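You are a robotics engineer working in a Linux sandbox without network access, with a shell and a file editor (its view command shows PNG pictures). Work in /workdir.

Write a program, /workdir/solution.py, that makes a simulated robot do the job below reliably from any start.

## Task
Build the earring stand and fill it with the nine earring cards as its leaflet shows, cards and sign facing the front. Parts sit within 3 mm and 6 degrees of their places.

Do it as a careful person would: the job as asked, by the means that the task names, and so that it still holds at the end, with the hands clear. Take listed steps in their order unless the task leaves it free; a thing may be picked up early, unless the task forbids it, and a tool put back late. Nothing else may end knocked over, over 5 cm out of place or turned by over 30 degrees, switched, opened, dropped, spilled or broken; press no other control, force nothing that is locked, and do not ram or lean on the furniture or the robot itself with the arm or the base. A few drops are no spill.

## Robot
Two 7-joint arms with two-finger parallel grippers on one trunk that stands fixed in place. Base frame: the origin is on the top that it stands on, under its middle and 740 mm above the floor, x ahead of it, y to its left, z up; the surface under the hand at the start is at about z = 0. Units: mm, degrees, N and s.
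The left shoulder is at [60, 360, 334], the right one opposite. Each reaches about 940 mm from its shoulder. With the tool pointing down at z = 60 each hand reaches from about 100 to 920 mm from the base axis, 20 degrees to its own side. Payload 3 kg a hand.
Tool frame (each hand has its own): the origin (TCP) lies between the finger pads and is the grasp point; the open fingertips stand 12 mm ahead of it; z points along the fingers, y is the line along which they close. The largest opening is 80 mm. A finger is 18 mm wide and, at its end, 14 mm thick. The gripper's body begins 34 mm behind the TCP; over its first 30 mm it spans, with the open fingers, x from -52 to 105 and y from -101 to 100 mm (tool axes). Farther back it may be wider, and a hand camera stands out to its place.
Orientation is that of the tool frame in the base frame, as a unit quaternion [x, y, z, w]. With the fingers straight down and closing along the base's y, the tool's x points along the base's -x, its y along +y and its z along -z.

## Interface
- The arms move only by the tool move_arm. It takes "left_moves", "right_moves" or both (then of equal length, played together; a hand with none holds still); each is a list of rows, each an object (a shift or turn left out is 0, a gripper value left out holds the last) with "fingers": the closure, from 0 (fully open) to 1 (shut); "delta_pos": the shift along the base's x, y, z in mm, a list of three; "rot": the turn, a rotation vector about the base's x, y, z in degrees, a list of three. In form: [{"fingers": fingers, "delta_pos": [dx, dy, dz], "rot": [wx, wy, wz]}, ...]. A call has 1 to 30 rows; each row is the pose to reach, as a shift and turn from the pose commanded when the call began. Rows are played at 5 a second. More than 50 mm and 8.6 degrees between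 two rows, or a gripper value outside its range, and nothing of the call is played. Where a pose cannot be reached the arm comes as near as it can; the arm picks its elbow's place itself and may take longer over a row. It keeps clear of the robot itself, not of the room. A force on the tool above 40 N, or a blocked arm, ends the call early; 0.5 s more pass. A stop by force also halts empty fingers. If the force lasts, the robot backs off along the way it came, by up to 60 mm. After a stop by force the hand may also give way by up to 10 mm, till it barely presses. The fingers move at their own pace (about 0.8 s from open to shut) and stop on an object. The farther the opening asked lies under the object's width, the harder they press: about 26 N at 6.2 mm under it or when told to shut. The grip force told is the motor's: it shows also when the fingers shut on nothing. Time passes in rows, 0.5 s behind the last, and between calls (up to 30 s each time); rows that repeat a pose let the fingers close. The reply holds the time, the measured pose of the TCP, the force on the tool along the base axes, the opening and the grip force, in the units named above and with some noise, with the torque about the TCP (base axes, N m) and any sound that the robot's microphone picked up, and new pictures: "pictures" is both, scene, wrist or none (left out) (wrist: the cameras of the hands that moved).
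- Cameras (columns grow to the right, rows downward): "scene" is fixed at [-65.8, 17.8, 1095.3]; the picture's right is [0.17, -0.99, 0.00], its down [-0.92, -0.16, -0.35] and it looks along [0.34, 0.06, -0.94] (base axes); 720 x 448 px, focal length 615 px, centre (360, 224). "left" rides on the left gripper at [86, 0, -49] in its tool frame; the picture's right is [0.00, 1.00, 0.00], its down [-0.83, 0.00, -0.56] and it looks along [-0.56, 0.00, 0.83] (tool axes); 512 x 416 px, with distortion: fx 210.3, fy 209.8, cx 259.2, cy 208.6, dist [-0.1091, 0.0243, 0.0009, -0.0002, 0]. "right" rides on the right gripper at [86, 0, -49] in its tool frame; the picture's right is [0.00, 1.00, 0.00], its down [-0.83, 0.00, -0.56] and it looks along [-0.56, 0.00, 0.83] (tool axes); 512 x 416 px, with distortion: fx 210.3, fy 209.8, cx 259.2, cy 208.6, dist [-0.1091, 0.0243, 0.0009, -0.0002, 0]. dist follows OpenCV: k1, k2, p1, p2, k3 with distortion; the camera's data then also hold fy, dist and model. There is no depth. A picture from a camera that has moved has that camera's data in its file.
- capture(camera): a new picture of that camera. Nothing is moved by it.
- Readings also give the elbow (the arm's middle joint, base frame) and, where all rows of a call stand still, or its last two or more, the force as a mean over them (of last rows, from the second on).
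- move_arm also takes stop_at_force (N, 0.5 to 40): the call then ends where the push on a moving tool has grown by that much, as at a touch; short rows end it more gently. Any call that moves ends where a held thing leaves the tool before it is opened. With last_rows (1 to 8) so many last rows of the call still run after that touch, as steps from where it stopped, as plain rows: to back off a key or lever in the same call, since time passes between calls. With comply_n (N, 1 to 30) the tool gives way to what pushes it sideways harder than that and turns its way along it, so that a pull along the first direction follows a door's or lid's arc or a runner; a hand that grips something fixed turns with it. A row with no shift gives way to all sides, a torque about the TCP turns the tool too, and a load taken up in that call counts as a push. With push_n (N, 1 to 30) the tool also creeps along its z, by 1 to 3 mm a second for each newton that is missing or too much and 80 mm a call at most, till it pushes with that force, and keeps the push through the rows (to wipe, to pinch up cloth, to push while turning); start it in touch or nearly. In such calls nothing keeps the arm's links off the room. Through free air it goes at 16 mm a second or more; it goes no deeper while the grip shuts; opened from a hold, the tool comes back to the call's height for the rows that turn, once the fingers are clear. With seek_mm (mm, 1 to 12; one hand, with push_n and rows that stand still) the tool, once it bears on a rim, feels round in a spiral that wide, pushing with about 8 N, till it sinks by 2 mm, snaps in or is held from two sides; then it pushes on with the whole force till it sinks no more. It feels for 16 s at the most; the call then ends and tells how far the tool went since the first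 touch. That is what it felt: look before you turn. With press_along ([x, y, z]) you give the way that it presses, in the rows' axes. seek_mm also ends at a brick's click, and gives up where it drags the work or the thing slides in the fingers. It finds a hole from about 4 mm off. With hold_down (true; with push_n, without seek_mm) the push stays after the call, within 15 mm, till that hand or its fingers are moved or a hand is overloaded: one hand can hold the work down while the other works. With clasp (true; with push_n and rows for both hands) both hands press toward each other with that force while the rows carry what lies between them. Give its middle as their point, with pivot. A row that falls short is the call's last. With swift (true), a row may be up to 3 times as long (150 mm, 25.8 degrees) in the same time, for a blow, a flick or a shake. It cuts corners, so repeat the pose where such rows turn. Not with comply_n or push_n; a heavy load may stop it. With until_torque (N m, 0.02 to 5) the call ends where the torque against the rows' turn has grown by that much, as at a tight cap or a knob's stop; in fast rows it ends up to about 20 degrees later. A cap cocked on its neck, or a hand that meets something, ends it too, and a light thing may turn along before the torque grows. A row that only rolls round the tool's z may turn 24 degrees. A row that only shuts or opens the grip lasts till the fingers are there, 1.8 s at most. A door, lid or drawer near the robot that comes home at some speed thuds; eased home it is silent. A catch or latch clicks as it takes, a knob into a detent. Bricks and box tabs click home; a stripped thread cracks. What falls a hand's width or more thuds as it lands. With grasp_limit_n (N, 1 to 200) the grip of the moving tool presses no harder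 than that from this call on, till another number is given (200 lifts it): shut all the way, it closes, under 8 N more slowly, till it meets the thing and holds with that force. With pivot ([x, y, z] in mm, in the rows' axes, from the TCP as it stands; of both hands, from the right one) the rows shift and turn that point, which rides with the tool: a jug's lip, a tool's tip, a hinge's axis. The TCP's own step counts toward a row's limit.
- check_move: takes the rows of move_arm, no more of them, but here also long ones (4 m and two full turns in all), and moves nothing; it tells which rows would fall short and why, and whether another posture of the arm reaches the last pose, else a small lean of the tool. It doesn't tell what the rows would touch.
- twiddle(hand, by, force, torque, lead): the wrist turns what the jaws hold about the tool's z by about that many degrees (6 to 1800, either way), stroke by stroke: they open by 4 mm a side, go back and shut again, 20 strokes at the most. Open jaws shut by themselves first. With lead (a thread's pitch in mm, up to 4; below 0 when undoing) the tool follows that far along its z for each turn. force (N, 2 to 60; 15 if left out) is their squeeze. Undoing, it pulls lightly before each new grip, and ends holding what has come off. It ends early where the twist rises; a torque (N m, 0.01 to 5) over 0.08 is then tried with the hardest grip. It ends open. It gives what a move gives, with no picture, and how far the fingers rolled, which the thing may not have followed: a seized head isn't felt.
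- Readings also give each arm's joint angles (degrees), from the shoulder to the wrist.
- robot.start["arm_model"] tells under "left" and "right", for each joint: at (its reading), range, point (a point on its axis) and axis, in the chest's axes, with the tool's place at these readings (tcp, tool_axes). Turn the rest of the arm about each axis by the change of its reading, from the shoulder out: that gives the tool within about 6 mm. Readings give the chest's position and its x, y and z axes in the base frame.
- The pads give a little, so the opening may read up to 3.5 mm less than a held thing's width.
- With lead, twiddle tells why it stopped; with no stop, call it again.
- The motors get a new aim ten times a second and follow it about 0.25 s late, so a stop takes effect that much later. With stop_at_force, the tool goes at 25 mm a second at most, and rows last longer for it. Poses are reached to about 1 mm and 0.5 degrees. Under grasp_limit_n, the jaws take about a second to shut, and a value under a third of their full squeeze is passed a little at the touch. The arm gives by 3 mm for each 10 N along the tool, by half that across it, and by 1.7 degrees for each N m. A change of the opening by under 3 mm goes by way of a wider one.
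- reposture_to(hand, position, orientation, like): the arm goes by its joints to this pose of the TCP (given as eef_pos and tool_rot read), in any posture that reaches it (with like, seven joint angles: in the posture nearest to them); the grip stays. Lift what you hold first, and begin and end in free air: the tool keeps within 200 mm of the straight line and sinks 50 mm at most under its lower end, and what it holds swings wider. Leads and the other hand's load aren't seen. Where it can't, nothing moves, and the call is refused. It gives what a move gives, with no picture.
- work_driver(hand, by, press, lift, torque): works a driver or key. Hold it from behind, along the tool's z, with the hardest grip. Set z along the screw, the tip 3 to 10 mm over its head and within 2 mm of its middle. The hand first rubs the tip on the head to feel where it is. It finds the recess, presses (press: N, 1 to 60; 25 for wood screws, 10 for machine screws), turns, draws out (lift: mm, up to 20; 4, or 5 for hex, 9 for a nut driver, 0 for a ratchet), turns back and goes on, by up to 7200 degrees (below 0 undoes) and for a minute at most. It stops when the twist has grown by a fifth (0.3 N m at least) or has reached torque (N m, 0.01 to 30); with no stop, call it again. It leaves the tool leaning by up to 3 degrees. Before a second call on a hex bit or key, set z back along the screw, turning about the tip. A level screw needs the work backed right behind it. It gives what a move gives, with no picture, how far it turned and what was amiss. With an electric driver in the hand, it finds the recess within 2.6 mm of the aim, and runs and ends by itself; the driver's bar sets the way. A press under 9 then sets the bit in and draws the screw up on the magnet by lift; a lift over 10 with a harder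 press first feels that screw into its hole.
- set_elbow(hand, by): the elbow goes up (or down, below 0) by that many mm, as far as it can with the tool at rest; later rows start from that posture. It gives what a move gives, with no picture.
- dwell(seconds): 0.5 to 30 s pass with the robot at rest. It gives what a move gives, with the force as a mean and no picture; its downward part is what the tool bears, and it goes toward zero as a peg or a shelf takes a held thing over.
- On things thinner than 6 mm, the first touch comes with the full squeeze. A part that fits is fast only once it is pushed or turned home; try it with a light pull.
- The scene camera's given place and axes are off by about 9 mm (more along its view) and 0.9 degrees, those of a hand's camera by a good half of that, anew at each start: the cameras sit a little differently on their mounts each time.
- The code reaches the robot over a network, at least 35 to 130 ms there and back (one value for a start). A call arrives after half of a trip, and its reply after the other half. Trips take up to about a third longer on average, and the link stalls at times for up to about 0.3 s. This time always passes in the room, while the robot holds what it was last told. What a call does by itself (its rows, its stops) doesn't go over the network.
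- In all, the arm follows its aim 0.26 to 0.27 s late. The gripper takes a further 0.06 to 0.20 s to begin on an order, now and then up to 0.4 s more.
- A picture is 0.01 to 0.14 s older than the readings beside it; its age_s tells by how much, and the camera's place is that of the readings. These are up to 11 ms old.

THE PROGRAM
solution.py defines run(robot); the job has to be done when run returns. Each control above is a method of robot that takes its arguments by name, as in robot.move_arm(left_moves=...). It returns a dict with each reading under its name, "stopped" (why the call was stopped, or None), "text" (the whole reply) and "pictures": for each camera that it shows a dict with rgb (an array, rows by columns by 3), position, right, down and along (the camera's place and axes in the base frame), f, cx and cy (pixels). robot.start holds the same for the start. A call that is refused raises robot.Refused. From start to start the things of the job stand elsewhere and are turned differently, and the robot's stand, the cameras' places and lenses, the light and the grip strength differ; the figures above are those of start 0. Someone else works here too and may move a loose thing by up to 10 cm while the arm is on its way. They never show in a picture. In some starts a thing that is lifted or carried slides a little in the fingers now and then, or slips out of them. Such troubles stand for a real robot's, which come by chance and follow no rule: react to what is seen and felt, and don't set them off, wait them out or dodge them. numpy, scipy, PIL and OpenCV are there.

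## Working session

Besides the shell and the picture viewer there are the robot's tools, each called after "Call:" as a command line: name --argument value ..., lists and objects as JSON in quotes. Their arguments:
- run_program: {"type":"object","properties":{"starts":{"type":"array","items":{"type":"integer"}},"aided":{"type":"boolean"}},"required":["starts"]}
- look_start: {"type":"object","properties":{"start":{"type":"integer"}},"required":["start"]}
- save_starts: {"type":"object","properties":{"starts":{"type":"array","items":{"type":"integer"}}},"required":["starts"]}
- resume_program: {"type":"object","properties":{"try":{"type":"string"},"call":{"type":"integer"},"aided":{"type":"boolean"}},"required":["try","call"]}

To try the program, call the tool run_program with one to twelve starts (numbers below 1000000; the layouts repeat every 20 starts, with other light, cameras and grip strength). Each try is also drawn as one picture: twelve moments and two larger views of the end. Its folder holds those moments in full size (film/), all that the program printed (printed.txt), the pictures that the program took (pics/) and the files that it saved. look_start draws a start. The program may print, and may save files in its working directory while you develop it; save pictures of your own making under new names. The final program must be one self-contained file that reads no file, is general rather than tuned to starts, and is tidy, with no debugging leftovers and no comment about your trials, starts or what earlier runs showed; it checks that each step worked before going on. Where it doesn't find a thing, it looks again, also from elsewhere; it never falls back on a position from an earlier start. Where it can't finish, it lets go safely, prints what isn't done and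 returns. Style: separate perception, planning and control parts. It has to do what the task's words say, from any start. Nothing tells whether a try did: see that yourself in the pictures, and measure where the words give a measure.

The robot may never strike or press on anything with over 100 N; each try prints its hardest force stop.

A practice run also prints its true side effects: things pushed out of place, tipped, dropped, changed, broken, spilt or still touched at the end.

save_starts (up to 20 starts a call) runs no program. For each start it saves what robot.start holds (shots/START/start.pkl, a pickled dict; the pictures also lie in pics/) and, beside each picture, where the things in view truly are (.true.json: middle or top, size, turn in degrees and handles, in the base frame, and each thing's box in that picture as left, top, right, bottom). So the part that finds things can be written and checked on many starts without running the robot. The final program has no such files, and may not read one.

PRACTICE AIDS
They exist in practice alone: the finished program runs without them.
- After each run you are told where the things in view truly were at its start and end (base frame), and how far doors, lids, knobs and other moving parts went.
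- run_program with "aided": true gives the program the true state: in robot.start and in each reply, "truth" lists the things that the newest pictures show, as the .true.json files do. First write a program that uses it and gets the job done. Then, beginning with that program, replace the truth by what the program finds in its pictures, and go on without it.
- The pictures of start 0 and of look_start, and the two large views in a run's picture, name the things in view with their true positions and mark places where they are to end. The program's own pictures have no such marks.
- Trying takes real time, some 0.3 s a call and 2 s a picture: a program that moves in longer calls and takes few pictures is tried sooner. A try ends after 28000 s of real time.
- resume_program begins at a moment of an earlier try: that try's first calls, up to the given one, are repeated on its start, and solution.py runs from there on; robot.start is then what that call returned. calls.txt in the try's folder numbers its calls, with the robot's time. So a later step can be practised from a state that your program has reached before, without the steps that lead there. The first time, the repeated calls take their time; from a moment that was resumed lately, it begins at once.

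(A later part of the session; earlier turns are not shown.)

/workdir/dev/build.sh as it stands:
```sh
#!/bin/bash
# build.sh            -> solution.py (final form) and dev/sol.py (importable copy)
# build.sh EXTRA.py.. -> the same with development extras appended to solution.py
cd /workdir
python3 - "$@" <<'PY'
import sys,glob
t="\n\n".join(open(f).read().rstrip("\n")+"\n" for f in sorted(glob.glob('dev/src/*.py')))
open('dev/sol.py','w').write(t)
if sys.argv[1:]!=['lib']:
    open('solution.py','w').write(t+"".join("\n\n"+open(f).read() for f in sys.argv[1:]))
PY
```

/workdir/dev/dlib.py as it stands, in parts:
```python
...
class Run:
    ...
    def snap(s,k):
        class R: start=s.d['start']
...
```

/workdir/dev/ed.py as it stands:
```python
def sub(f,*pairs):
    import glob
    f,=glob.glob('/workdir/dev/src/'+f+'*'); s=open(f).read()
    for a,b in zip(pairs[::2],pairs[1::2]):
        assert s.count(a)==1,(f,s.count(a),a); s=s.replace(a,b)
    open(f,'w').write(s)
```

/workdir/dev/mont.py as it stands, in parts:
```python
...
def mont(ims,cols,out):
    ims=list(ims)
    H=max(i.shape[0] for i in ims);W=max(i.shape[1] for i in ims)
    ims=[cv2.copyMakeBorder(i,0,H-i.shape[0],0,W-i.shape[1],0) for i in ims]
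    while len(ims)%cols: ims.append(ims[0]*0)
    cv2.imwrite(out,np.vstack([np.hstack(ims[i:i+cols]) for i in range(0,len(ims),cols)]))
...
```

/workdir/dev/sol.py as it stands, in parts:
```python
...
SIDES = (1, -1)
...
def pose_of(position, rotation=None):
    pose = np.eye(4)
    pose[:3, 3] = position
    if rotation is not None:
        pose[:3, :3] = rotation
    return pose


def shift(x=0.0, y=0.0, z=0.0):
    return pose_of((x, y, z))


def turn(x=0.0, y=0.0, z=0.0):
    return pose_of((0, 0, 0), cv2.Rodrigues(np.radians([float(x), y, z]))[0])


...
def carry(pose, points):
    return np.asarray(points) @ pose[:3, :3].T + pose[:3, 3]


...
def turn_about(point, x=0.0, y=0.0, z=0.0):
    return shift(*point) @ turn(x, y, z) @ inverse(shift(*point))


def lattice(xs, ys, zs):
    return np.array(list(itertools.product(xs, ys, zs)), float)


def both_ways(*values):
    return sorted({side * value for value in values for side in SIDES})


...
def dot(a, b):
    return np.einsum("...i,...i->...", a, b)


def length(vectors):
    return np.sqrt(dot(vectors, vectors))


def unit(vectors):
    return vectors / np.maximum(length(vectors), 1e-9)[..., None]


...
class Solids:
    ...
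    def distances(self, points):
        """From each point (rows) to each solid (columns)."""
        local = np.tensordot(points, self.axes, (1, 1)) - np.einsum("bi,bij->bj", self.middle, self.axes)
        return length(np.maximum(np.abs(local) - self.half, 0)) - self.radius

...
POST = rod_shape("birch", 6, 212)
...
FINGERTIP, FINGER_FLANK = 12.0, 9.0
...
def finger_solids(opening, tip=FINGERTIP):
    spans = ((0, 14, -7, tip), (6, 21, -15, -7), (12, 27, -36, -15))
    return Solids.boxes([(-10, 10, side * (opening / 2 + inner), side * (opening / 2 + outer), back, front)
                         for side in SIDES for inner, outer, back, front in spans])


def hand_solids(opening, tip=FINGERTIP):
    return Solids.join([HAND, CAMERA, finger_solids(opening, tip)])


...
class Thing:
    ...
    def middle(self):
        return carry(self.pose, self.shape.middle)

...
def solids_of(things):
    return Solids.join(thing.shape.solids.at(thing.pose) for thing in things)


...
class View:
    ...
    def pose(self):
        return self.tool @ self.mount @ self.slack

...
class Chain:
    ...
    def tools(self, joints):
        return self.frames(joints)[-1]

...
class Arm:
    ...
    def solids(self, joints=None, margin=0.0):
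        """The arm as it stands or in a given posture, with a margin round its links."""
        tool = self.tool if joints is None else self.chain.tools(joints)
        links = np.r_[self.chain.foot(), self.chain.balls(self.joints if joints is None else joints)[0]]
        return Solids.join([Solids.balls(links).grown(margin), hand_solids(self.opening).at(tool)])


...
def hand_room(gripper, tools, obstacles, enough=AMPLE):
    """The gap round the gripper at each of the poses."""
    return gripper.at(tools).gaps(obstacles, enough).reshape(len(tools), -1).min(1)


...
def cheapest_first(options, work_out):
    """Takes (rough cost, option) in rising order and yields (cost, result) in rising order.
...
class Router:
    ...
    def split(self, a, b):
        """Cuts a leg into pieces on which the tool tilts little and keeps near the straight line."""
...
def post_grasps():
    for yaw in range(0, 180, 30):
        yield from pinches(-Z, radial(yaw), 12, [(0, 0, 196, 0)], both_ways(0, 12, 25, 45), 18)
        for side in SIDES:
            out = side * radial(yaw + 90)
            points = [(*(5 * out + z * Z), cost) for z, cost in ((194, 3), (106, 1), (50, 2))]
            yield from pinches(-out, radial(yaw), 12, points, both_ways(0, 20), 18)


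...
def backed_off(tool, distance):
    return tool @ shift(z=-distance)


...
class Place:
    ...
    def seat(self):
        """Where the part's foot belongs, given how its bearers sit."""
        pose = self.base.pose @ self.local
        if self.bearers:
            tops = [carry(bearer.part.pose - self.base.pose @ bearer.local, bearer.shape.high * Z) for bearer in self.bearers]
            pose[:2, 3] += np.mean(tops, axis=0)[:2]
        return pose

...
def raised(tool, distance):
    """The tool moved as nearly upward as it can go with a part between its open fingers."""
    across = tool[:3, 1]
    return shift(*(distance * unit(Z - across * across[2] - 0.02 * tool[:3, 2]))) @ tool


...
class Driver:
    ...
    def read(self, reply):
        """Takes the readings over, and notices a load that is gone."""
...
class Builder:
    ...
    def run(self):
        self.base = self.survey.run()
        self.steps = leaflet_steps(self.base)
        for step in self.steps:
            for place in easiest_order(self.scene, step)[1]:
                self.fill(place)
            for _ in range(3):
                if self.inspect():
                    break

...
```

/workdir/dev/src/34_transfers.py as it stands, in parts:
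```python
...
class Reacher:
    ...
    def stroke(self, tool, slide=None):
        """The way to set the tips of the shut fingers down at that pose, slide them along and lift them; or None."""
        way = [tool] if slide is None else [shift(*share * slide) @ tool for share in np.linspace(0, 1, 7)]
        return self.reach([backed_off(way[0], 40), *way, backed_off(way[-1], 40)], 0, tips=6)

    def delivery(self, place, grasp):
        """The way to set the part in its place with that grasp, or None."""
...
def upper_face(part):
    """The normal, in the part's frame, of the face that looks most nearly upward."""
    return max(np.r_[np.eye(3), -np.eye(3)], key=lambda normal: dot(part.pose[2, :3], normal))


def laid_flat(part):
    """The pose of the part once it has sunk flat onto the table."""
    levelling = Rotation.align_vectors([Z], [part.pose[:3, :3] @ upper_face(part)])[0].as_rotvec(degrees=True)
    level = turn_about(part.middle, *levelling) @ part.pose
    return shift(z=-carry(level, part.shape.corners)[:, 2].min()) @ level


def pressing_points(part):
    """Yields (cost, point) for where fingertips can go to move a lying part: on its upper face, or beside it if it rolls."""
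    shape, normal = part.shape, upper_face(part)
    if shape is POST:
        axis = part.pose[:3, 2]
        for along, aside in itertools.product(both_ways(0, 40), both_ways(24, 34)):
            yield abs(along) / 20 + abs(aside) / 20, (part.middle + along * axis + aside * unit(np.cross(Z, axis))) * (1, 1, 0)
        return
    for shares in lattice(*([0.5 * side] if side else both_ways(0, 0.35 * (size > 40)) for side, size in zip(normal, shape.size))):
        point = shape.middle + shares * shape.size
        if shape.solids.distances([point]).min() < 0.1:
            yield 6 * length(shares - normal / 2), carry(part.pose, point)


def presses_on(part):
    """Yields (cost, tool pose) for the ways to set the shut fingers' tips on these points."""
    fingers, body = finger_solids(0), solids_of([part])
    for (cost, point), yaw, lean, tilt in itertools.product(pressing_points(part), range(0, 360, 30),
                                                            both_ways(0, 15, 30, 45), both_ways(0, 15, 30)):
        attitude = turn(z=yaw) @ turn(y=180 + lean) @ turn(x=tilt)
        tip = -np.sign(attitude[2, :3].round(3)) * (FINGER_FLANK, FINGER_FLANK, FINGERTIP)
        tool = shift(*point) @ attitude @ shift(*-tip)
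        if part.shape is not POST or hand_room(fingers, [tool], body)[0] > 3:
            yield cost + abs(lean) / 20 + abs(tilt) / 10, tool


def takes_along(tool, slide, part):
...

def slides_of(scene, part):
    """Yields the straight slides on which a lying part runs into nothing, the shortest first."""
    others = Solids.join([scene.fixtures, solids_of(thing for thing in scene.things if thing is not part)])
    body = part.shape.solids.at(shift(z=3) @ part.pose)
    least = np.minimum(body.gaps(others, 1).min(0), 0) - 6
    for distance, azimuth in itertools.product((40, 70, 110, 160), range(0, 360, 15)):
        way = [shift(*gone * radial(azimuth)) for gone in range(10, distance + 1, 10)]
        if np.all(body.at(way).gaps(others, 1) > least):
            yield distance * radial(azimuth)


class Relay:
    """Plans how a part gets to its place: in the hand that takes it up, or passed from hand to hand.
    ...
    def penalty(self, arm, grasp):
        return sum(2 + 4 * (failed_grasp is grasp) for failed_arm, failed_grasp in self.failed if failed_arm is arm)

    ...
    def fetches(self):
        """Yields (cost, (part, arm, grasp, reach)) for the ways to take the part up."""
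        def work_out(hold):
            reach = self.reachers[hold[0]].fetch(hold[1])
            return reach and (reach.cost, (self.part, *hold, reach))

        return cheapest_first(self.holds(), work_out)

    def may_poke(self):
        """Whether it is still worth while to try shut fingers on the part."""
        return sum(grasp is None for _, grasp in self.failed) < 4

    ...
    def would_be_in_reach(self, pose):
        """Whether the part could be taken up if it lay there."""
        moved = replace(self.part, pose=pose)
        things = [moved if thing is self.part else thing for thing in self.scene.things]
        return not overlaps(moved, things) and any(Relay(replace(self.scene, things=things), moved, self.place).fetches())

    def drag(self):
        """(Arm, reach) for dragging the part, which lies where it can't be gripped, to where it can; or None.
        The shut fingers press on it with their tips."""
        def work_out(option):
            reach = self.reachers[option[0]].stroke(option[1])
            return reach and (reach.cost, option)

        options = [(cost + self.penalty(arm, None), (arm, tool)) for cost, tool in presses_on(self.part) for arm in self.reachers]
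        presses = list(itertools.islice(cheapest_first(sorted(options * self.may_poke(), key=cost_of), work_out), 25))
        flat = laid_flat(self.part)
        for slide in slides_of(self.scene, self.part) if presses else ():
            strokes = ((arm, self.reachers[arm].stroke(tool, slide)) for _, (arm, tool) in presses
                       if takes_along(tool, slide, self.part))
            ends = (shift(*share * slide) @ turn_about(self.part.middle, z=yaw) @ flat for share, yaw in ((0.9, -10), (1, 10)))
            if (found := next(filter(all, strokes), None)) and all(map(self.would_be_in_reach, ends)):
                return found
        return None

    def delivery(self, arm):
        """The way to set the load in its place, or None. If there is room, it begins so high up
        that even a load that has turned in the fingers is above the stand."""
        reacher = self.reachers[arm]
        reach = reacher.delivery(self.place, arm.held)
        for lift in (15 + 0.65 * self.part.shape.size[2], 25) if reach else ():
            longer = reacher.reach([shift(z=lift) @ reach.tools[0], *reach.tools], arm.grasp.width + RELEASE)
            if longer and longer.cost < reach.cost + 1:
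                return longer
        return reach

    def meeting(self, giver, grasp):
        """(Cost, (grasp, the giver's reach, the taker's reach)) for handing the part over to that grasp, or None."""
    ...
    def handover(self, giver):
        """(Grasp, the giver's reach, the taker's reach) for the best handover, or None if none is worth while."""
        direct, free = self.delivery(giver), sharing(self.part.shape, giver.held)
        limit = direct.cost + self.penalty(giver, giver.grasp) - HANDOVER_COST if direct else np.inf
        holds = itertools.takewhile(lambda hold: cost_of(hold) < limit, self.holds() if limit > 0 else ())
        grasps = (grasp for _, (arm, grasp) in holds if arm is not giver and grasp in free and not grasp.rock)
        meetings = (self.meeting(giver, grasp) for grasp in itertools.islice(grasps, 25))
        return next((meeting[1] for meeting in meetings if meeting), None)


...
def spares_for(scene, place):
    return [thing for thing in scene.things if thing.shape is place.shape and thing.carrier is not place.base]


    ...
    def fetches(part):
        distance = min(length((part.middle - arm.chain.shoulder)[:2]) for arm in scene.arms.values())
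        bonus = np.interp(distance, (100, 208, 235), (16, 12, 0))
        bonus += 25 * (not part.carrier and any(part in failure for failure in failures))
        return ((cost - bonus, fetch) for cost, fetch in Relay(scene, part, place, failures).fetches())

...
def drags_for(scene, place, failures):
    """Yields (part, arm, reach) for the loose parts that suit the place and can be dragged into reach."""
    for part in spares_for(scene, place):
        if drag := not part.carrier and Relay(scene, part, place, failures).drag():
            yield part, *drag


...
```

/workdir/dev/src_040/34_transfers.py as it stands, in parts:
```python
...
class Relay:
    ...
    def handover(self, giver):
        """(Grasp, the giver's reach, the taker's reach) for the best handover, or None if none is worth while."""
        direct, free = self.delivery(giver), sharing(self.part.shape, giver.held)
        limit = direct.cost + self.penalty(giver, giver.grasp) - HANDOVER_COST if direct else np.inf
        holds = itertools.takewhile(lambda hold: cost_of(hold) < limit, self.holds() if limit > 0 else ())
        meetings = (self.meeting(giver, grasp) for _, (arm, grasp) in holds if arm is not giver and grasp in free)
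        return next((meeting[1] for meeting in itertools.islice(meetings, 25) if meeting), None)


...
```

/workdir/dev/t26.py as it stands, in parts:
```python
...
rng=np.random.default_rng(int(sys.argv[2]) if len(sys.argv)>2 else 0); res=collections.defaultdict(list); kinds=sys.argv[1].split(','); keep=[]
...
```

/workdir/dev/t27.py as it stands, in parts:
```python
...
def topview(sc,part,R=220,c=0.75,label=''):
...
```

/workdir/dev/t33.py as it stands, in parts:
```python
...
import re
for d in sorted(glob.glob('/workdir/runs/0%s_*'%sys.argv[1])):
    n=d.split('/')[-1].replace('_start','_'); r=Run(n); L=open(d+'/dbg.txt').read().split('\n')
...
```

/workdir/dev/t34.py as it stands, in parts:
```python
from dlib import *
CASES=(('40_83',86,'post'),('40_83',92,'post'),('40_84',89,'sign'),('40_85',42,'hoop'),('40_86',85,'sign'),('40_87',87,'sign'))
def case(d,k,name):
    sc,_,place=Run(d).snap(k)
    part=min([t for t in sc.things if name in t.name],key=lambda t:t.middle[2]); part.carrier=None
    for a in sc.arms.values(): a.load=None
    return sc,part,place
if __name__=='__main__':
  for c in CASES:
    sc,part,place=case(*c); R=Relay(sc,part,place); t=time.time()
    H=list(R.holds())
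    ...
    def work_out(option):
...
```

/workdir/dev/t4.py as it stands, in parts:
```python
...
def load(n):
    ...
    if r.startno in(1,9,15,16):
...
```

```bash
cd /workdir; dev/py - <<'E'
import re
p='dev/src/34_transfers.py'
import os
if not os.path.exists(p): p='/workdir/'+p
t=open(p).read()
a=t.index('def pressing_points'); b=t.index('def slides_of')
t=t[:a]+'''def pressing_points(part):
    """Yields (cost, point, way) for where fingertips can move a lying part: on its upper face, whichever way,
    or beside it if it rolls, and then only the one way."""
    shape, normal = part.shape, upper_face(part)
    if shape is POST:
        axis, foot = part.pose[:3, 2], part.middle * (1, 1, 0)
        for along, aside in itertools.product(both_ways(0, 40), both_ways(24, 34)):
            way = unit(aside * np.cross(Z, axis))
            yield (abs(along) + abs(aside)) / 20, foot + along * axis * (1, 1, 0) - abs(aside) * way, way
        return
    spreads = ([0.5 * side] if side else both_ways(0, *[0.35, 0.44][:int(size // 45)]) for side, size in zip(normal, shape.size))
    for shares in lattice(*spreads):
        point = shape.middle + shares * shape.size
        if shape.solids.distances([point]).min() < 0.1:
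            yield 6 * length(shares - normal / 2), carry(part.pose, point), None


def presses_at(point):
    """Yields (cost, tool pose) for the ways to set the shut fingers' tips on a point."""
    for yaw, lean, tilt in itertools.product(range(0, 360, 30), *[both_ways(0, 15, 30, 45)] * 2):
        attitude = turn(z=yaw) @ turn(y=180 + lean) @ turn(x=tilt)
        tip = -np.sign(attitude[2, :3].round(3)) * (FINGER_FLANK, FINGER_FLANK, FINGERTIP)
        yield abs(lean) / 20 + abs(tilt) / 10, shift(*point) @ attitude @ shift(*-tip)


'''+t[b:]
a=t.index('    def drag(self):'); b=t.index('    def delivery(self, arm):')
t=t[:a]+'''    def presses(self):
        """Yields (cost, arm, tool pose, way) for the best few ways to set shut fingers on each pressing point."""
        def work_out(option):
            arm, tool, way = option
            misses = way is None or hand_room(finger_solids(0), [tool], solids_of([self.part]))[0] > 3
            reach = misses and self.reachers[arm].stroke(tool)
            return reach and (reach.cost, option)

        for base_cost, point, way in pressing_points(self.part) if self.may_poke() else ():
            options = [(base_cost + cost + self.penalty(arm, None), (arm, tool, way))
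                       for cost, tool in presses_at(point) for arm in self.reachers]
            for cost, option in itertools.islice(cheapest_first(sorted(options, key=cost_of), work_out), 6):
                yield cost, *option

    def drag(self):
        """(Arm, reach) for dragging the part, which lies where it can't be gripped, to where it can,
        or else to where there is more room; or None."""
        part, presses = self.part, sorted(self.presses(), key=cost_of)
        others = solids_of(thing for thing in self.scene.things if thing is not part)
        best, most_room = None, others.distances([part.middle + 100 * Z]).min() + 15
        for slide in slides_of(self.scene, part) if presses else ():
            strokes = ((arm, self.reachers[arm].stroke(tool, slide)) for _, arm, tool, way in presses
                       if way is None or dot(way, unit(slide)) > 0.95)
            if found := next(filter(all, strokes), None):
                ends = (shift(*share * slide) @ turn_about(part.middle, z=yaw) for share, yaw in ((0.9, -10), (1, 10)))
                if all(self.would_be_in_reach(end @ laid_flat(part)) for end in ends):
                    return found
                if (room := others.distances([part.middle + slide + 100 * Z]).min()) > most_room:
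                    best, most_room = found, room
        return best

'''+t[b:]
open(p,'w').write(t)
E
dev/build.sh lib; cat > dev/t35.py <<'E'
from t34 import *
def chain(sc,part,place):
    out=[]; t=time.time()
    for _ in range(4):
        o=next(Relay(sc,part,place).fetches(),None)
        if o: out.append('fetch %s r%g'%(o[1][1].hand,o[1][2].rock)); break
        g=Relay(sc,part,place).drag()
        if not g: out.append(None); break
        s=(g[1].tools[-2]-g[1].tools[1])[:3,3]; out.append('%s %s by %s'%(g[0].hand,g[1].tools[1][:3,2].round(1),s[:2].round())); part.pose=shift(*s)@laid_flat(part)
    return out,'%.0fs'%(time.time()-t)
if __name__=='__main__':
  for c in CASES: print(c,chain(*case(*c)),flush=True)
E
dev/py dev/t35.py
```

```text
('40_83', 86, 'post') ([None], '10s')
('40_83', 92, 'post') ([None], '8s')
('40_84', 89, 'sign') (['left [ 0.  0. -1.] by [10. 39.]', 'fetch left r-14'], '18s')
('40_85', 42, 'hoop') ([None], '10s')
('40_86', 85, 'sign') (['fetch left r-7'], '2s')
('40_87', 87, 'sign') ([None], '5s')
```

```bash
cd /workdir; dev/py - <<'E'
from t34 import *
import collections
for c in (CASES[1],CASES[3],CASES[5]):
    sc,part,place=case(*c); R=Relay(sc,part,place)
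    print(c)
    for cost,a,tool,way in sorted(R.presses(),key=cost_of)[::3]: print('  ',round(cost,1),a.hand,tool[:3,3].round(),'z',tool[:3,2].round(1),'x',tool[:3,0].round(1),way)
    for bc,p,way in pressing_points(part):
        C=collections.Counter()
        for _,tool in presses_at(p):
            a=sc.arms['right']; O=R.reachers[a].obstacles; hand=hand_solids(0,6)
            if way is not None and hand_room(finger_solids(0), [tool], solids_of([part]))[0] <= 3: C['part']+=1
            elif hand_room(hand,[tool,backed_off(tool,40)],O).min()<2: C['hand']+=1
            elif not any(R.reachers[a].stroke(tool) for a in sc.arms.values()): C['arm']+=1
            else: C['ok']+=1
        print('  point',p.round(),dict(C))
E
sed -n 60,90p dev/src/22_find.py
```

```text
('40_83', 92, 'post')
   3.9 left [495.  42.  15.] z [-0.3  0.4 -0.9] x [-0.4  0.7  0.5] [ 0.56  0.83 -0.  ]
   5.0 left [497.  38.  15.] z [-0.4  0.6 -0.7] x [-0.4  0.6  0.7] [ 0.56  0.83 -0.  ]
   5.3 right [493.  45.  14.] z [-0.1  0.2 -1. ] x [-0.9 -0.5 -0. ] [ 0.56  0.83 -0.  ]
   5.4 left [530.  29.  14.] z [-0.2  0.1 -1. ] x [-0.5 -0.9 -0. ] [ 0.56  0.83 -0.  ]
   5.6 right [529.  18.  12.] z [ 0.  0. -1.] x [-0.9 -0.5 -0. ] [ 0.56  0.83 -0.  ]
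   5.8 left [529.  26.  14.] z [-0.3  0.  -1. ] x [-0. -1. -0.] [ 0.56  0.83 -0.  ]
   6.0 right [497.  51.  14.] z [-0.2  0.1 -1. ] x [-0.5 -0.9 -0. ] [ 0.56  0.83 -0.  ]
   6.6 left [494.  51.  16.] z [-0.3  0.1 -0.9] x [-0.8 -0.5  0.3] [ 0.56  0.83 -0.  ]
   7.3 right [529.  24.  17.] z [-0.5  0.3 -0.8] x [-0.4  0.7  0.5] [ 0.56  0.83 -0.  ]
   9.0 right [458.  68.  16.] z [-0.3  0.3 -0.9] x [ 1.  -0.  -0.3] [ 0.56  0.83 -0.  ]
   10.8 right [463.  68.  14.] z [-0.   0.3 -1. ] x [ 1. -0. -0.] [ 0.56  0.83 -0.  ]
  point [529.  18.   0.] {'hand': 432, 'part': 102, 'ok': 47, 'arm': 7}
  point [535.  26.   0.] {'hand': 125, 'part': 450, 'ok': 7, 'arm': 6}
  point [561.  66.   0.] {'part': 424, 'hand': 164}
  point [567.  74.   0.] {'part': 106, 'hand': 482}
  point [496.  40.   0.] {'hand': 474, 'part': 102, 'ok': 10, 'arm': 2}
  point [501.  48.   0.] {'hand': 131, 'part': 452, 'ok': 4, 'arm': 1}
  point [528.  88.   0.] {'part': 426, 'hand': 162}
  point [534.  97.   0.] {'part': 106, 'hand': 482}
  point [463.  62.   0.] {'hand': 479, 'part': 104, 'ok': 4, 'arm': 1}
  point [468.  71.   0.] {'hand': 132, 'part': 454, 'arm': 1, 'ok': 1}
  point [495. 111.   0.] {'part': 428, 'hand': 160}
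  point [500. 119.   0.] {'part': 108, 'hand': 480}
('40_85', 42, 'hoop')
   6.1 right [484. -41.  19.] z [-0.1  0.2 -1. ] x [-0.9 -0.5 -0. ] None
   6.8 left [484. -41.  19.] z [-0.1  0.2 -1. ] x [-0.9 -0.5 -0. ] None
   7.7 right [468. -21.  20.] z [-0.2  0.4 -0.9] x [-0.9 -0.5 -0. ] None
   8.3 left [485. -53.  21.] z [-0.1 -0.3 -0.9] x [-0.8 -0.5  0.3] None
  point [504.   1.   5.] {'hand': 588}
  point [504. -22.   5.] {'hand': 588}
  point [504. -45.   5.] {'hand': 587, 'arm': 1}
  point [486.   1.   5.] {'hand': 586, 'arm': 2}
  point [486. -22.   5.] {'hand': 586, 'arm': 2}
  point [486. -46.   5.] {'hand': 583, 'ok': 2, 'arm': 3}
  point [469.   0.   5.] {'hand': 588}
  point [469. -23.   5.] {'hand': 586, 'ok': 2}
  point [469. -46.   5.] {'hand': 586, 'ok': 2}
('40_87', 87, 'sign')
   8.2 right [458. -15.  38.] z [-0.1  0.3 -0.9] x [ 0.8 -0.5 -0.3] None
  point [457. -37.  22.] {'hand': 588}
  point [460. -22.  22.] {'hand': 586, 'ok': 1, 'arm': 1}
  point [468.  33.  22.] {'hand': 588}
  point [477.  88.  22.] {'hand': 588}
  point [479. 103.  22.] {'hand': 588}
        centred = (shift() if attitude is None else attitude) @ shift(*-shape.middle)
        half = np.abs(carry(centred, shape.corners)).max(0)
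        layer = self.layer([shape.material] + ["black"] * (shape is RACK), floor + half[2])
        gap = 3 + 0.5 * half[2]

        def score(cells):
            outside = (np.abs(cells) - half[:2]).max(-1)
            return mean_under(layer, outside < 1) - mean_under(layer, (outside > gap) & (outside < gap + 12))

        for frame in self.peaks(score, range(-90, 90, 4), length(half[:2]) + gap + 15, half[:2] + 12, 0.15):
            yield frame @ shift(z=floor + half[2]) @ centred

    def leaflets(self):
        """White boards that lean back from a straight foot on the table."""
        white, table = self.layer(["white"], 0), self.layer(["table"], 0)
        half, limit = LEAFLET.high[1] - 12, self.far_edge() - 90

        def score(cells):
            along = np.abs(cells[..., 1]) < half
            board, before = along & (np.abs(cells[..., 0] - 20) < 20), along & (np.abs(cells[..., 0] + 12) < 12)
            return (mean_under(white, board) * (1 - mean_under(table, board)) * (1 - mean_under(white, before))
                    * (mean_under(table, before) > 0.45) * (self.grid[..., 0] < limit))

        return [Thing("leaflet", LEAFLET, frame @ turn(y=LEAFLET_LEAN))
                for frame in self.peaks(score, range(-24, 25, 2), half + 20, (200, 2 * half), 0.4)]

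    def clutter(self, known):
        """Low boxes over the small things on the table that are none of the known ones."""
        table = self.layer(["table"], CLUTTER_HEIGHT / 2, known.grown(14), unseen=1.0)
        _, _, blobs, _ = cv2.connectedComponentsWithStats(cv2.medianBlur(np.uint8(table < 0.3), 3))
        corners = [(self.grid[i, j], self.grid[i + rows - 1, j + columns - 1])
```

```bash
cd /workdir; cat dev/t26.py; ls /tmp/keep_*; sed -n 1,60p dev/src/10_shapes.py
```

```text
# fallen parts: fetchable directly / after a drag?
from dlib import *
import re,collections
rng=np.random.default_rng(int(sys.argv[2]) if len(sys.argv)>2 else 0); res=collections.defaultdict(list); kinds=sys.argv[1].split(','); keep=[]
for d in ['27_41','27_42','27_45','27_46','27_49','27_51','29_53','27_54','27_55','37_76','37_79','37_70','37_72','37_77','32_63','32_64','32_67','32_68','32_60']:
    r=Run(d); F=[l for l in open(r.dir+'/dbg.txt') if l.startswith(' FETCH')]
    for kind in kinds:
      for rep in range(2):
        l=rng.choice([l for l in F if kind in l.split('[')[0]]); sc,_,place=r.snap(int(l.split()[-1])); foot=np.array(re.search(r'\[(.*?)\]',l).group(1).split(),float)
        part=min(sc.things,key=lambda t:length(t.pose[:3,3]-foot)); p0=part.pose; m0=part.middle; part.carrier=None
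        if rep: m0=m0+(place.seat()[:3,3]-m0)*rng.random()
        O=Solids.join([solids_of(t for t in sc.things if t is not part),Solids.boxes([(-80,55,-55,55,0,1200)])]+[Solids.balls(a.chain.foot()).grown(-20) for a in sc.arms.values()]); sh=part.shape
        for k in range(3000):
            att=turn(x=rng.choice([90,-90])) if kind=='cheek' else turn(y=rng.choice([90,-90]+[0,180]*(kind=='rail')))
            R=turn(z=heading(p0)+rng.normal(0,20 if kind in('rail','sign') else 90))@att@shift(*-sh.middle); h=-carry(R,sh.corners)[:,2].min(); floor=rng.choice([0,17,26])
            if kind=='card' and R[2,0]>0: h+=2
            xy=m0[:2]+rng.normal(0,25 if kind in('rail','sign') else 50,2); part.pose=shift(*xy,floor+h)@R
            if sh.core.at(part.pose).gaps(O,5).min(initial=5)>-.1 and not overlaps(part,sc.things) and (floor==0 or O.distances([[*xy,floor-1]]).min()<=0): break
        t=time.time(); o=next(Relay(sc,part,place).fetches(),None); g=None if o else Relay(sc,part,place).drag(); res[kind].append((bool(o),bool(o or g),time.time()-t))
        if not o: print(d,part.middle.round(),'gap %.0f'%sh.solids.at(part.pose).gaps(O,50).min(),'col %.0f'%min(length((part.middle-a.chain.shoulder)[:2]) for a in sc.arms.values()),'%.0fs'%(time.time()-t),g and (g[0].hand,round(g[1].cost,1),str(g[1].tools[1][:3,2].round(1)),str((g[1].tools[-1]-g[1].tools[1])[:2,3].round())),flush=True); keep.append((d,int(l.split()[-1]),sc.things.index(part),part.pose,bool(g)))
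for k,v in res.items(): print(k,np.mean(v,0))
pickle.dump(keep,open('/tmp/keep_%s.pkl'%sys.argv[1],'wb'))
/tmp/keep_card.pkl
/tmp/keep_sign,cheek,post.pkl
# ======================================================================================================
# Shapes. A part's origin is the middle of its foot; on the finished stand its x points to the back.
# ======================================================================================================

@dataclass
class Edges:
    """Points on convex edges, each with the edge's direction and the normals and widths of its two faces."""
    point: np.ndarray
    along: np.ndarray
    normals: np.ndarray
    widths: np.ndarray


def box_edges(span, sign):
    """The edges of a box (sign 1), or of a hollow (sign -1) that opens in any of its faces."""
    span, axes = np.reshape(span, (3, 2)).astype(float), np.eye(3)
    size = span[:, 1] - span[:, 0]
    for k, end_i, end_j in itertools.product(range(3), (0, 1), (0, 1)):
        i, j = (k + 1) % 3, (k + 2) % 3
        first, second = axes[i] * (2 * end_i - 1), axes[j] * (2 * end_j - 1)
        faces = ([((first, second), (size[j], size[i]))] if sign > 0 else
                 [((first, -second), (6.0, size[i])), ((-first, second), (size[j], 6.0))])
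        count = int(2.2 * np.sqrt(max(size[k] - 4, 0)))
        for place in span[k, 0] + 1.5 + (size[k] - 3) * (np.arange(count) + 0.5) / max(count, 1):
            point = axes[k] * place + axes[i] * span[i, end_i] + axes[j] * span[j, end_j]
            yield from ((point, axes[k], normals, widths) for normals, widths in faces)


def radial(degrees):
    return turn(z=degrees)[:3, 0]


def hole_edges(middle, radius):
    for angle in range(0, 360, 24):
        yield middle + radius * radial(angle), radial(angle + 90), (Z, -radial(angle)), (6.0, 12.0)


def rod_edges(radius, height):
    for angle in range(0, 360, 15):
        out = radial(angle)
        for z in np.linspace(3, height - 3, 30):
            yield radius * out + z * Z, Z, (radial(angle - 7.5), radial(angle + 7.5)), (45.0, 45.0)
        for z, normal in ((0.0, -Z), (height, Z)):
            yield (radius - 0.7) * out + z * Z, radial(angle + 90), (normal, out), (2 * radius, height)


@dataclass
class Marking:
    """Points on one face (holes, earrings, lettering) that differ in colour from the plain points near them.
    The bolder the marking, the greater a difference is asked of it."""
    normal: np.ndarray
    points: np.ndarray
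    plain: np.ndarray
    boldness: float = 1.0


HALF_TURNS = ((180, 0, 0), (0, 180, 0), (0, 0, 180))


class Shape:
```

```bash
cd /workdir; dev/py - <<'E'
from ed import sub
sub('34','''        return
    spreads =''','''        for along, side in itertools.product(both_ways(0, 50, 90), SIDES):
            yield abs(along) / 40, part.middle + along * axis + 6 * Z, unit(side * axis * (1, 1, 0))
        return
    spreads =''')
t=open('/workdir/dev/t26.py').read()
a=t.index("        t=time.time(); o=next")
t=t[:a].replace("from dlib import *","from t35 import *").replace("range(2):","range(3):").replace("if rep: m0=m0+(place.seat()[:3,3]-m0)*rng.random()","if rep: m0=m0+(place.seat()[:3,3]-m0)*min(rng.random()+rep-1,1)").replace("25 if kind in('rail','sign') else 50","35 if kind in('rail','sign') else 70 if kind=='post' else 50")+'''        p=part.pose; m=part.middle; out,T=chain(sc,part,place); res[kind].append([len(out)==n and out[-1] is not None and 'fetch' in out[-1] for n in(1,2,3,4)])
        keep.append((d,int(l.split()[-1]),sc.things.index(part),p,any(res[kind][-1])))
        if not res[kind][-1][0]: print(kind,d,rep,m.round(),out,T,flush=True)
for k,v in res.items(): print(k,np.mean(v,0))
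pickle.dump(keep,open('/tmp/keep_%s.pkl'%sys.argv[1],'wb'))
'''
open('/workdir/dev/t36.py','w').write(t)
E
sed -i "s/out.append('%s %s by %s'%(g\[0\].hand,g\[1\].tools\[1\]\[:3,2\].round(1),s\[:2\].round()))/out.append('%s z%.0f by %s'%(g[0].hand,g[1].tools[1][2,3],s[:2].round()))/" dev/t35.py
dev/build.sh lib; (dev/py dev/t36.py post > /tmp/post.txt 2>&1 &) ; timeout 570 dev/py dev/t36.py sign > /tmp/sign.txt 2>&1; cat /tmp/post.txt /tmp/sign.txt
```

```text
post 27_42 1 [446. 454.   6.] [None] 12s
post 27_45 2 [459. -56.   6.] [None] 13s
post 27_46 2 [330.  43.  32.] [None] 10s
post 27_49 1 [379. -49.  32.] [None] 10s
post 27_49 2 [410. -32.  32.] [None] 10s
post 27_51 1 [313. 108.  32.] [None] 10s
post 27_51 2 [303. 122.  32.] [None] 10s
post 29_53 2 [485.  25.   6.] [None] 10s
post 27_54 1 [376. 313.  32.] [None] 10s
post 27_55 2 [480. 392.   6.] [None] 11s
post 37_76 2 [299. 102.  32.] [None] 10s
post 37_79 1 [356. -88.  32.] [None] 11s
post 37_79 2 [363. -36.  32.] [None] 11s
post 37_70 2 [322.   8.  32.] [None] 10s
post 37_72 1 [283. 437.  32.] [None] 9s
post 37_77 0 [510. -74.   6.] [None] 9s
post 37_77 1 [396.  14.  32.] [None] 9s
post 37_77 2 [323.  22.  32.] [None] 10s
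post 32_67 1 [411.  39.  32.] [None] 9s
post 32_67 2 [342.  -3.  32.] [None] 9s
post 32_68 2 [375.  12.  32.] [None] 9s
post [0.63 0.   0.   0.  ]
sign 27_41 1 [437.  58.  11.] ['left z34 by [ 0. 40.]', 'fetch right r0'] 18s
sign 27_41 2 [349. -65.  37.] [None] 5s
sign 27_45 2 [437. -44.  11.] ['left z37 by [  28. -106.]', 'fetch right r0'] 36s
sign 27_46 1 [445.  45.  11.] ['right z37 by [  28. -106.]', 'fetch right r0'] 23s
sign 27_46 2 [389.  27.  37.] ['right z64 by [106. -28.]', 'fetch right r0'] 11s
sign 27_49 2 [395. -56.  37.] [None] 5s
sign 27_51 1 [316.  83.  37.] [None] 5s
sign 27_51 2 [294.  72.  37.] [None] 5s
sign 27_54 1 [350. 338.  37.] [None] 5s
sign 27_54 2 [455. 309.  11.] ['right z36 by [  0. -70.]', 'fetch right r0'] 22s
sign 27_55 2 [405. 329.  37.] [None] 5s
sign 37_76 2 [400.  25.  37.] ['left z65 by [ 78. -78.]', 'fetch left r0'] 9s
sign 37_79 2 [463. -56.  11.] [None] 5s
sign 37_70 1 [480.  43.  11.] ['left z34 by [10. 39.]', 'fetch left r-14'] 9s
sign 37_72 2 [453. 397.  11.] ['left z39 by [  0. -40.]', 'fetch right r0'] 8s
sign 37_77 1 [444.  27.  11.] [None] 13s
sign 37_77 2 [359.  30.  37.] [None] 4s
sign 32_63 2 [463.  73.  11.] ['left z37 by [-10. -39.]', 'left z39 by [10. 39.]', 'left z37 by [-10. -39.]', 'left z39 by [10. 39.]'] 48s
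sign 32_64 1 [474.  -4.  11.] ['left z36 by [-20.  35.]', 'fetch left r-7'] 13s
sign 32_64 2 [361. -72.  37.] [None] 4s
sign 32_67 2 [366.  39.  37.] [None] 4s
sign 32_68 2 [358. -18.  37.] [None] 4s
sign 32_60 2 [361.  89.  37.] [None] 4s
sign [0.6  0.16 0.   0.  ]
```

```bash
cd /workdir; dev/py - <<'E'
from t34 import *
K=pickle.load(open('/tmp/keep_post.pkl','rb')); L=[case(*CASES[0]),case(*CASES[1])]
for d,k,i,p,ok in K:
    if not ok and carry(p,POST.middle)[2]<10:
        sc,_,place=Run(d).snap(k); part=sc.things[i]; part.pose=p; part.carrier=None; L.append((sc,part,place))
from t27 import topview
mont([topview(sc,part,R=250,c=0.7) for sc,part,_ in L],4,'/workdir/view/a.png')
for sc,part,place in L:
    R=Relay(sc,part,place); ax=part.pose[:3,2]; y=unit(np.cross(Z,ax)); z=np.cross(ax,y); z*=-np.sign(z[2]); ok=[]
    for sw in (0,15,30):
      for h,tilt,side,sg in itertools.product((6,18,50,106,162,194,206),both_ways(0,20,40),SIDES,SIDES if sw else [1]):
        tool=pose_of(carry(part.pose,h*Z)-5*z,np.c_[np.cross(side*y,z),side*y,z])@turn(z=sg*sw)@turn(y=tilt)
        tool=shift(z=2*(tilt!=0))@tool
        if any(R.reachers[a].reach([raised(tool,36),tool],30,4.5) for a in sc.arms.values()): ok.append((sg*sw,h,tilt))
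      if ok: break
    print(part.middle.round(),ok)
E
```

```text
[500.  66.  19.] [(15, 18, -20), (15, 18, 20), (-15, 162, -20)]
[515.  68.   6.] [(15, 6, -20), (15, 6, 20), (15, 18, -20), (15, 18, 20)]
[446. 454.   6.] [(-30, 6, -20), (-30, 6, 20), (-30, 18, -20), (-30, 18, 20)]
[459. -56.   6.] [(-15, 206, -20), (-15, 206, 20)]
[485.  25.   6.] [(30, 50, 20)]
[480. 392.   6.] []
[510. -74.   6.] [(0, 194, -20), (0, 194, 20), (0, 206, -20), (0, 206, 20)]
```

View /workdir/view/a.png

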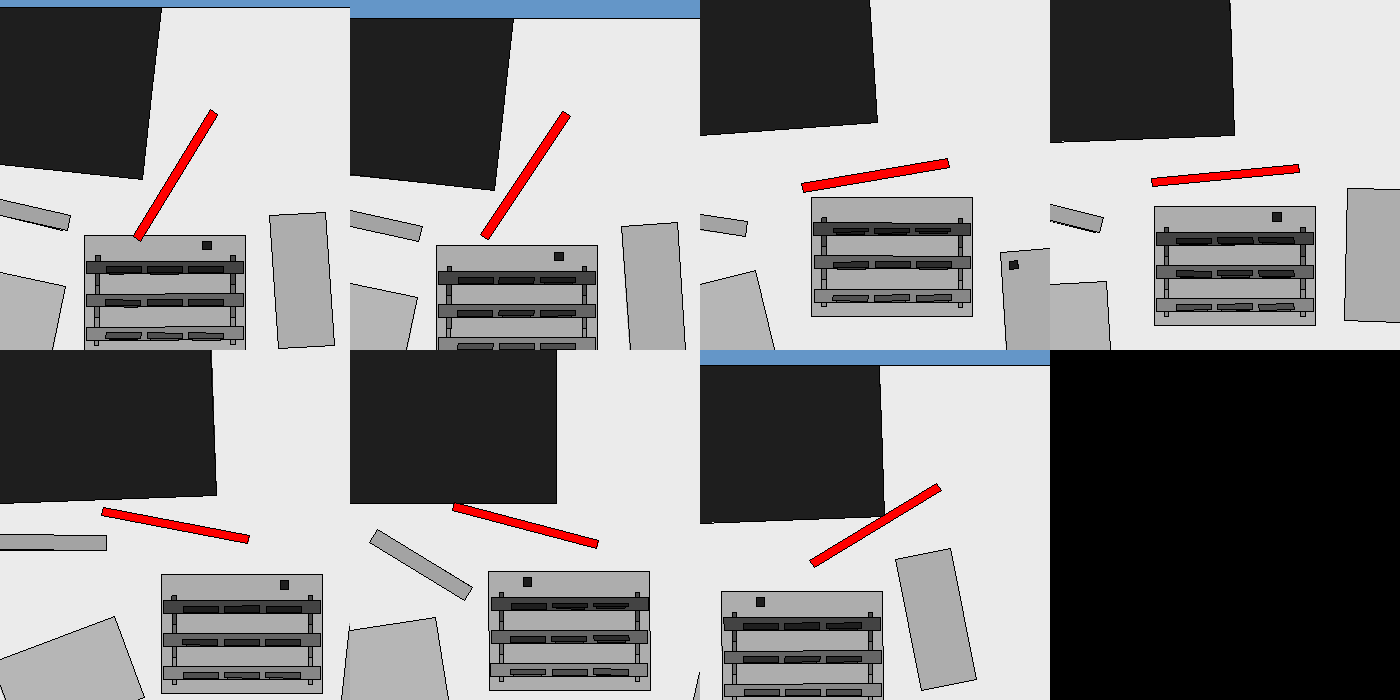

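```bash
cd /workdir; cp dev/src_040/34_transfers.py dev/src/34_transfers.py; dev/py - <<'E'
from ed import sub
sub('34','''        meetings = (self.meeting(giver, grasp) for _, (arm, grasp) in holds if arm is not giver and grasp in free)
''','''        grasps = (grasp for _, (arm, grasp) in holds if arm is not giver and grasp in free and not grasp.rock)
        meetings = (self.meeting(giver, grasp) for grasp in itertools.islice(grasps, 25))
''','''itertools.islice(meetings, 25) if meeting''','''meetings if meeting''',
'''can be dragged into reach."""
    for part in spares_for(scene, place):
        if drag := not part.carrier and Relay''','''can be dragged into reach. A post would roll."""
    for part in spares_for(scene, place):
        if drag := not part.carrier and part.shape is not POST and Relay''')
sub('32','''[(*(5 * out + z * Z), cost) for z, cost in ((194, 3), (106, 1), (50, 2))]''','''[(*(6.5 * out + z * Z), cost) for z, cost in ((194, 3), (106, 1), (50, 2), (15, 4))]''')
E
grep -n "def settle_flip" -A22 dev/src/*.py; grep -n "def likely_poses" -B30 -A50 dev/src/22_find.py
```

```text
dev/src/21_fit.py:187:def settle_flip(thing, views, things):
dev/src/21_fit.py-188-    """Turns the thing the way round that its markings speak for, and notes which flips they leave open.
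dev/src/21_fit.py-189-    A flip that was ruled out takes strong evidence."""
dev/src/21_fit.py-190-    flips = [shift(), *thing.shape.flips]
dev/src/21_fit.py-191-    credit = [0.35] + [0.32 * any(np.allclose(flip, other) for other in thing.open_flips) for flip in flips[1:]]
dev/src/21_fit.py-192-    evidence = np.add(credit, [marking_evidence(thing, thing.pose @ flip, views, things) for flip in flips])
dev/src/21_fit.py-193-    best, *others = np.argsort(-evidence)
dev/src/21_fit.py-194-    thing.pose = thing.pose @ flips[best]
dev/src/21_fit.py-195-    thing.open_flips = [inverse(flips[best]) @ flips[k] for k in others if evidence[k] > evidence[best] - 0.2]
dev/src/21_fit.py-196-
dev/src/21_fit.py-197-
dev/src/21_fit.py-198-FOUND, CERTAIN = 0.55, 0.82
dev/src/21_fit.py-199-
dev/src/21_fit.py-200-
dev/src/21_fit.py-201-def locate(freedom, views, things, anchors=(), widenings=(1, 1, 1)):
dev/src/21_fit.py-202-    """Finds the free things near where they are thought to be, and returns the agreement. Each attempt searches
dev/src/21_fit.py-203-    in the spread times a widening, or not at all if that is 0. Things that aren't found stay where they were."""
dev/src/21_fit.py-204-    spread, slacks, results = freedom.spread, [view.slack for view in views], []
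dev/src/21_fit.py-205-    for attempt, widening in enumerate(widenings):
dev/src/21_fit.py-206-        freedom.spread = spread * np.maximum(widening * freedom.loose, 1)
dev/src/21_fit.py-207-        if widening:
dev/src/21_fit.py-208-            search(freedom, views, things, np.random.default_rng(attempt))
dev/src/21_fit.py-209-        refine([freedom], views, things, anchors)
167-
168-def traces(chart, material, things, fixed):
169-    """A function that rates rows of points: how well all the chart's views show the material there, rather than
170-    what lies behind, and how near the chart's middle they are. A view in which a point is hidden has no say."""
171-    backdrops = [("table", Solids.boxes([])), (None, fixed)]
172-    for thing in things:
173-        shape = thing.shape
174-        backdrops += [(None if shape is LEAFLET else shape.material, shape.solids.at(thing.pose).grown(1)),
175-                      (None, Solids.join([shape.trim, shape.hollows]).at(thing.pose).grown(1.2))]
176-    cells, layers = chart.grid.reshape(-1, 3) + 0.1 * Z, []
177-    for view in chart.views:
178-        eye, tones = view.pose[:3, 3], view.tones(chart.grid).reshape(-1, 3)
179-        shares = np.array([solids.free_shares(eye, cells) for _, solids in backdrops])
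180-        likenesses = {other: likeness(tones, other) for other in MATERIALS}
181-        usual = np.choose(shares.argmin(0), [likenesses.get(other, 1.0) for other, _ in backdrops])
182-        say = view.shows(cells, Solids.boxes([])) * (likenesses[material] * (1 - 0.75 * usual) - 0.2)
183-        layers.append((eye, np.float32(np.c_[say, eye[2] * (1 - shares.min(0))]).reshape(*chart.grid.shape[:2], 2)))
184-
185-    def seen_from(eye, layer, points):
186-        shadows = eye + (points - eye) * eye[2] / np.maximum(eye[2] - points[..., 2:], 1)
187-        seen = cv2.remap(layer, np.float32((shadows - cells[0])[..., 1::-1] / chart.CELL), None, cv2.INTER_LINEAR)
188-        return seen[..., 0] * (points[..., 2] > seen[..., 1] - 2)
189-
190-    def rating(points):
191-        astray = length(points - cells.mean(0)) / length(cells[0] - cells.mean(0))
192-        return np.mean([seen_from(eye, layer, points) for eye, layer in layers], axis=0) - 0.6 * astray ** 2
193-
194-    return rating
195-
196-
197:def likely_poses(part, chart, things, fixed, climbers=60, trials=50):
198-    """Yields poses at which a part may have come to rest, the likeliest first. They are drawn at random round
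199-    the points with the most traces, most of them with one face down, and bettered in ever smaller steps."""
200-    shape, rating, random = part.shape, traces(chart, part.shape.material, things, fixed), np.random.default_rng(0)
201-    skin = shape.edges.point - shape.edges.normals.sum(1) * np.minimum(shape.size / 2, 2.5)
202-    probes = np.r_[random.choice(skin, 30), shape.inner[:18]] - shape.middle
203-    middles = random.choice(chart.grid.reshape(-1, 3), (300, 300)) + random.exponential(40, (300, 300, 1)) * Z
204-    middles = random.choice(middles.reshape(-1, 3)[np.argsort(-rating(middles).ravel())[:100]], (climbers, trials))
205-    turns = (Rotation.from_rotvec(random.uniform(0, 7, (climbers * trials, 1)) * Z)
206-             * Rotation.create_group("O")[random.integers(24, size=climbers * trials)])
207-    for step in np.geomspace(24, 1.5, 20):
208-        points = probes @ turns.as_matrix().transpose(0, 2, 1) + middles.reshape(-1, 1, 3)
209-        score = rating(points).mean(1).reshape(climbers, trials)
210-        best = (np.arange(climbers) * trials + score.argmax(1))[np.argsort(-score.max(1))]
211-        noise = random.normal(0, step, (climbers, trials, 6)) * np.linspace(0, 1.3, trials)[:, None]
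212-        middles = middles.reshape(-1, 1, 3)[best] + noise[..., :3] / 2
213-        turns = Rotation.from_rotvec(noise[..., 3:].reshape(-1, 3), degrees=True) * turns[np.repeat(best, trials)]
214-    for middle, rotation in zip(middles[:, 0], turns[::trials].as_matrix()):
215-        yield pose_of(middle, rotation) @ shift(*-shape.middle)
216-
217-
218-def anyhow(part):
219-    """The freedom of a fallen part: it is least well known along its length, and in its turn about that."""
220-    size = part.shape.size
221-    turns = 250 / (size.sum() - size)
222-    return Freedom([part], part.pose @ shift(*part.shape.middle), np.r_[2 + size / 15, 1 + turns])
223-
224-
225-def fits_near(part, pose, views, things):
226-    """Yields (agreement, pose) for the good fits of the part near that pose and near its look-alikes.
227-    Only a part that stands on edge may reach into another thing, which then has a slot there."""
228-    part.pose = pose
229-    for flip in (shift(), *part.shape.near_flips):
230-        part.pose = part.pose @ flip
231-        agreed = locate(anyhow(part), views, things, widenings=(0, 1, 2))
232-        if agreed < FOUND:
233-            return
234-        on_edge = abs(part.pose[2, part.shape.size.argmin()]) < 0.3
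235-        if part.corners[:, 2].min() > -4 and (on_edge or not overlaps(part, things)):
236-            yield agreed, part.pose
237-
238-
239-def best_fits(part, poses, views, things, most=5):
240-    """Fits the part at each of the poses that differ. Returns the poses of the good fits, the best first."""
241-    fits, tried, before, shape = [], [], part.pose, part.shape
242-    for pose in poses:
243-        twins = (other @ flip for other in tried for flip in (shift(), *shape.flips))
244-        if all(length(carry(pose - twin, shape.corners)).max() > 15 for twin in twins):
245-            tried.append(pose)
246-            fits = sorted([*fits, *fits_near(part, pose, views, things)], key=lambda fit: -fit[0])
247-            if len(tried) == most or fits and fits[0][0] > 0.85:
```

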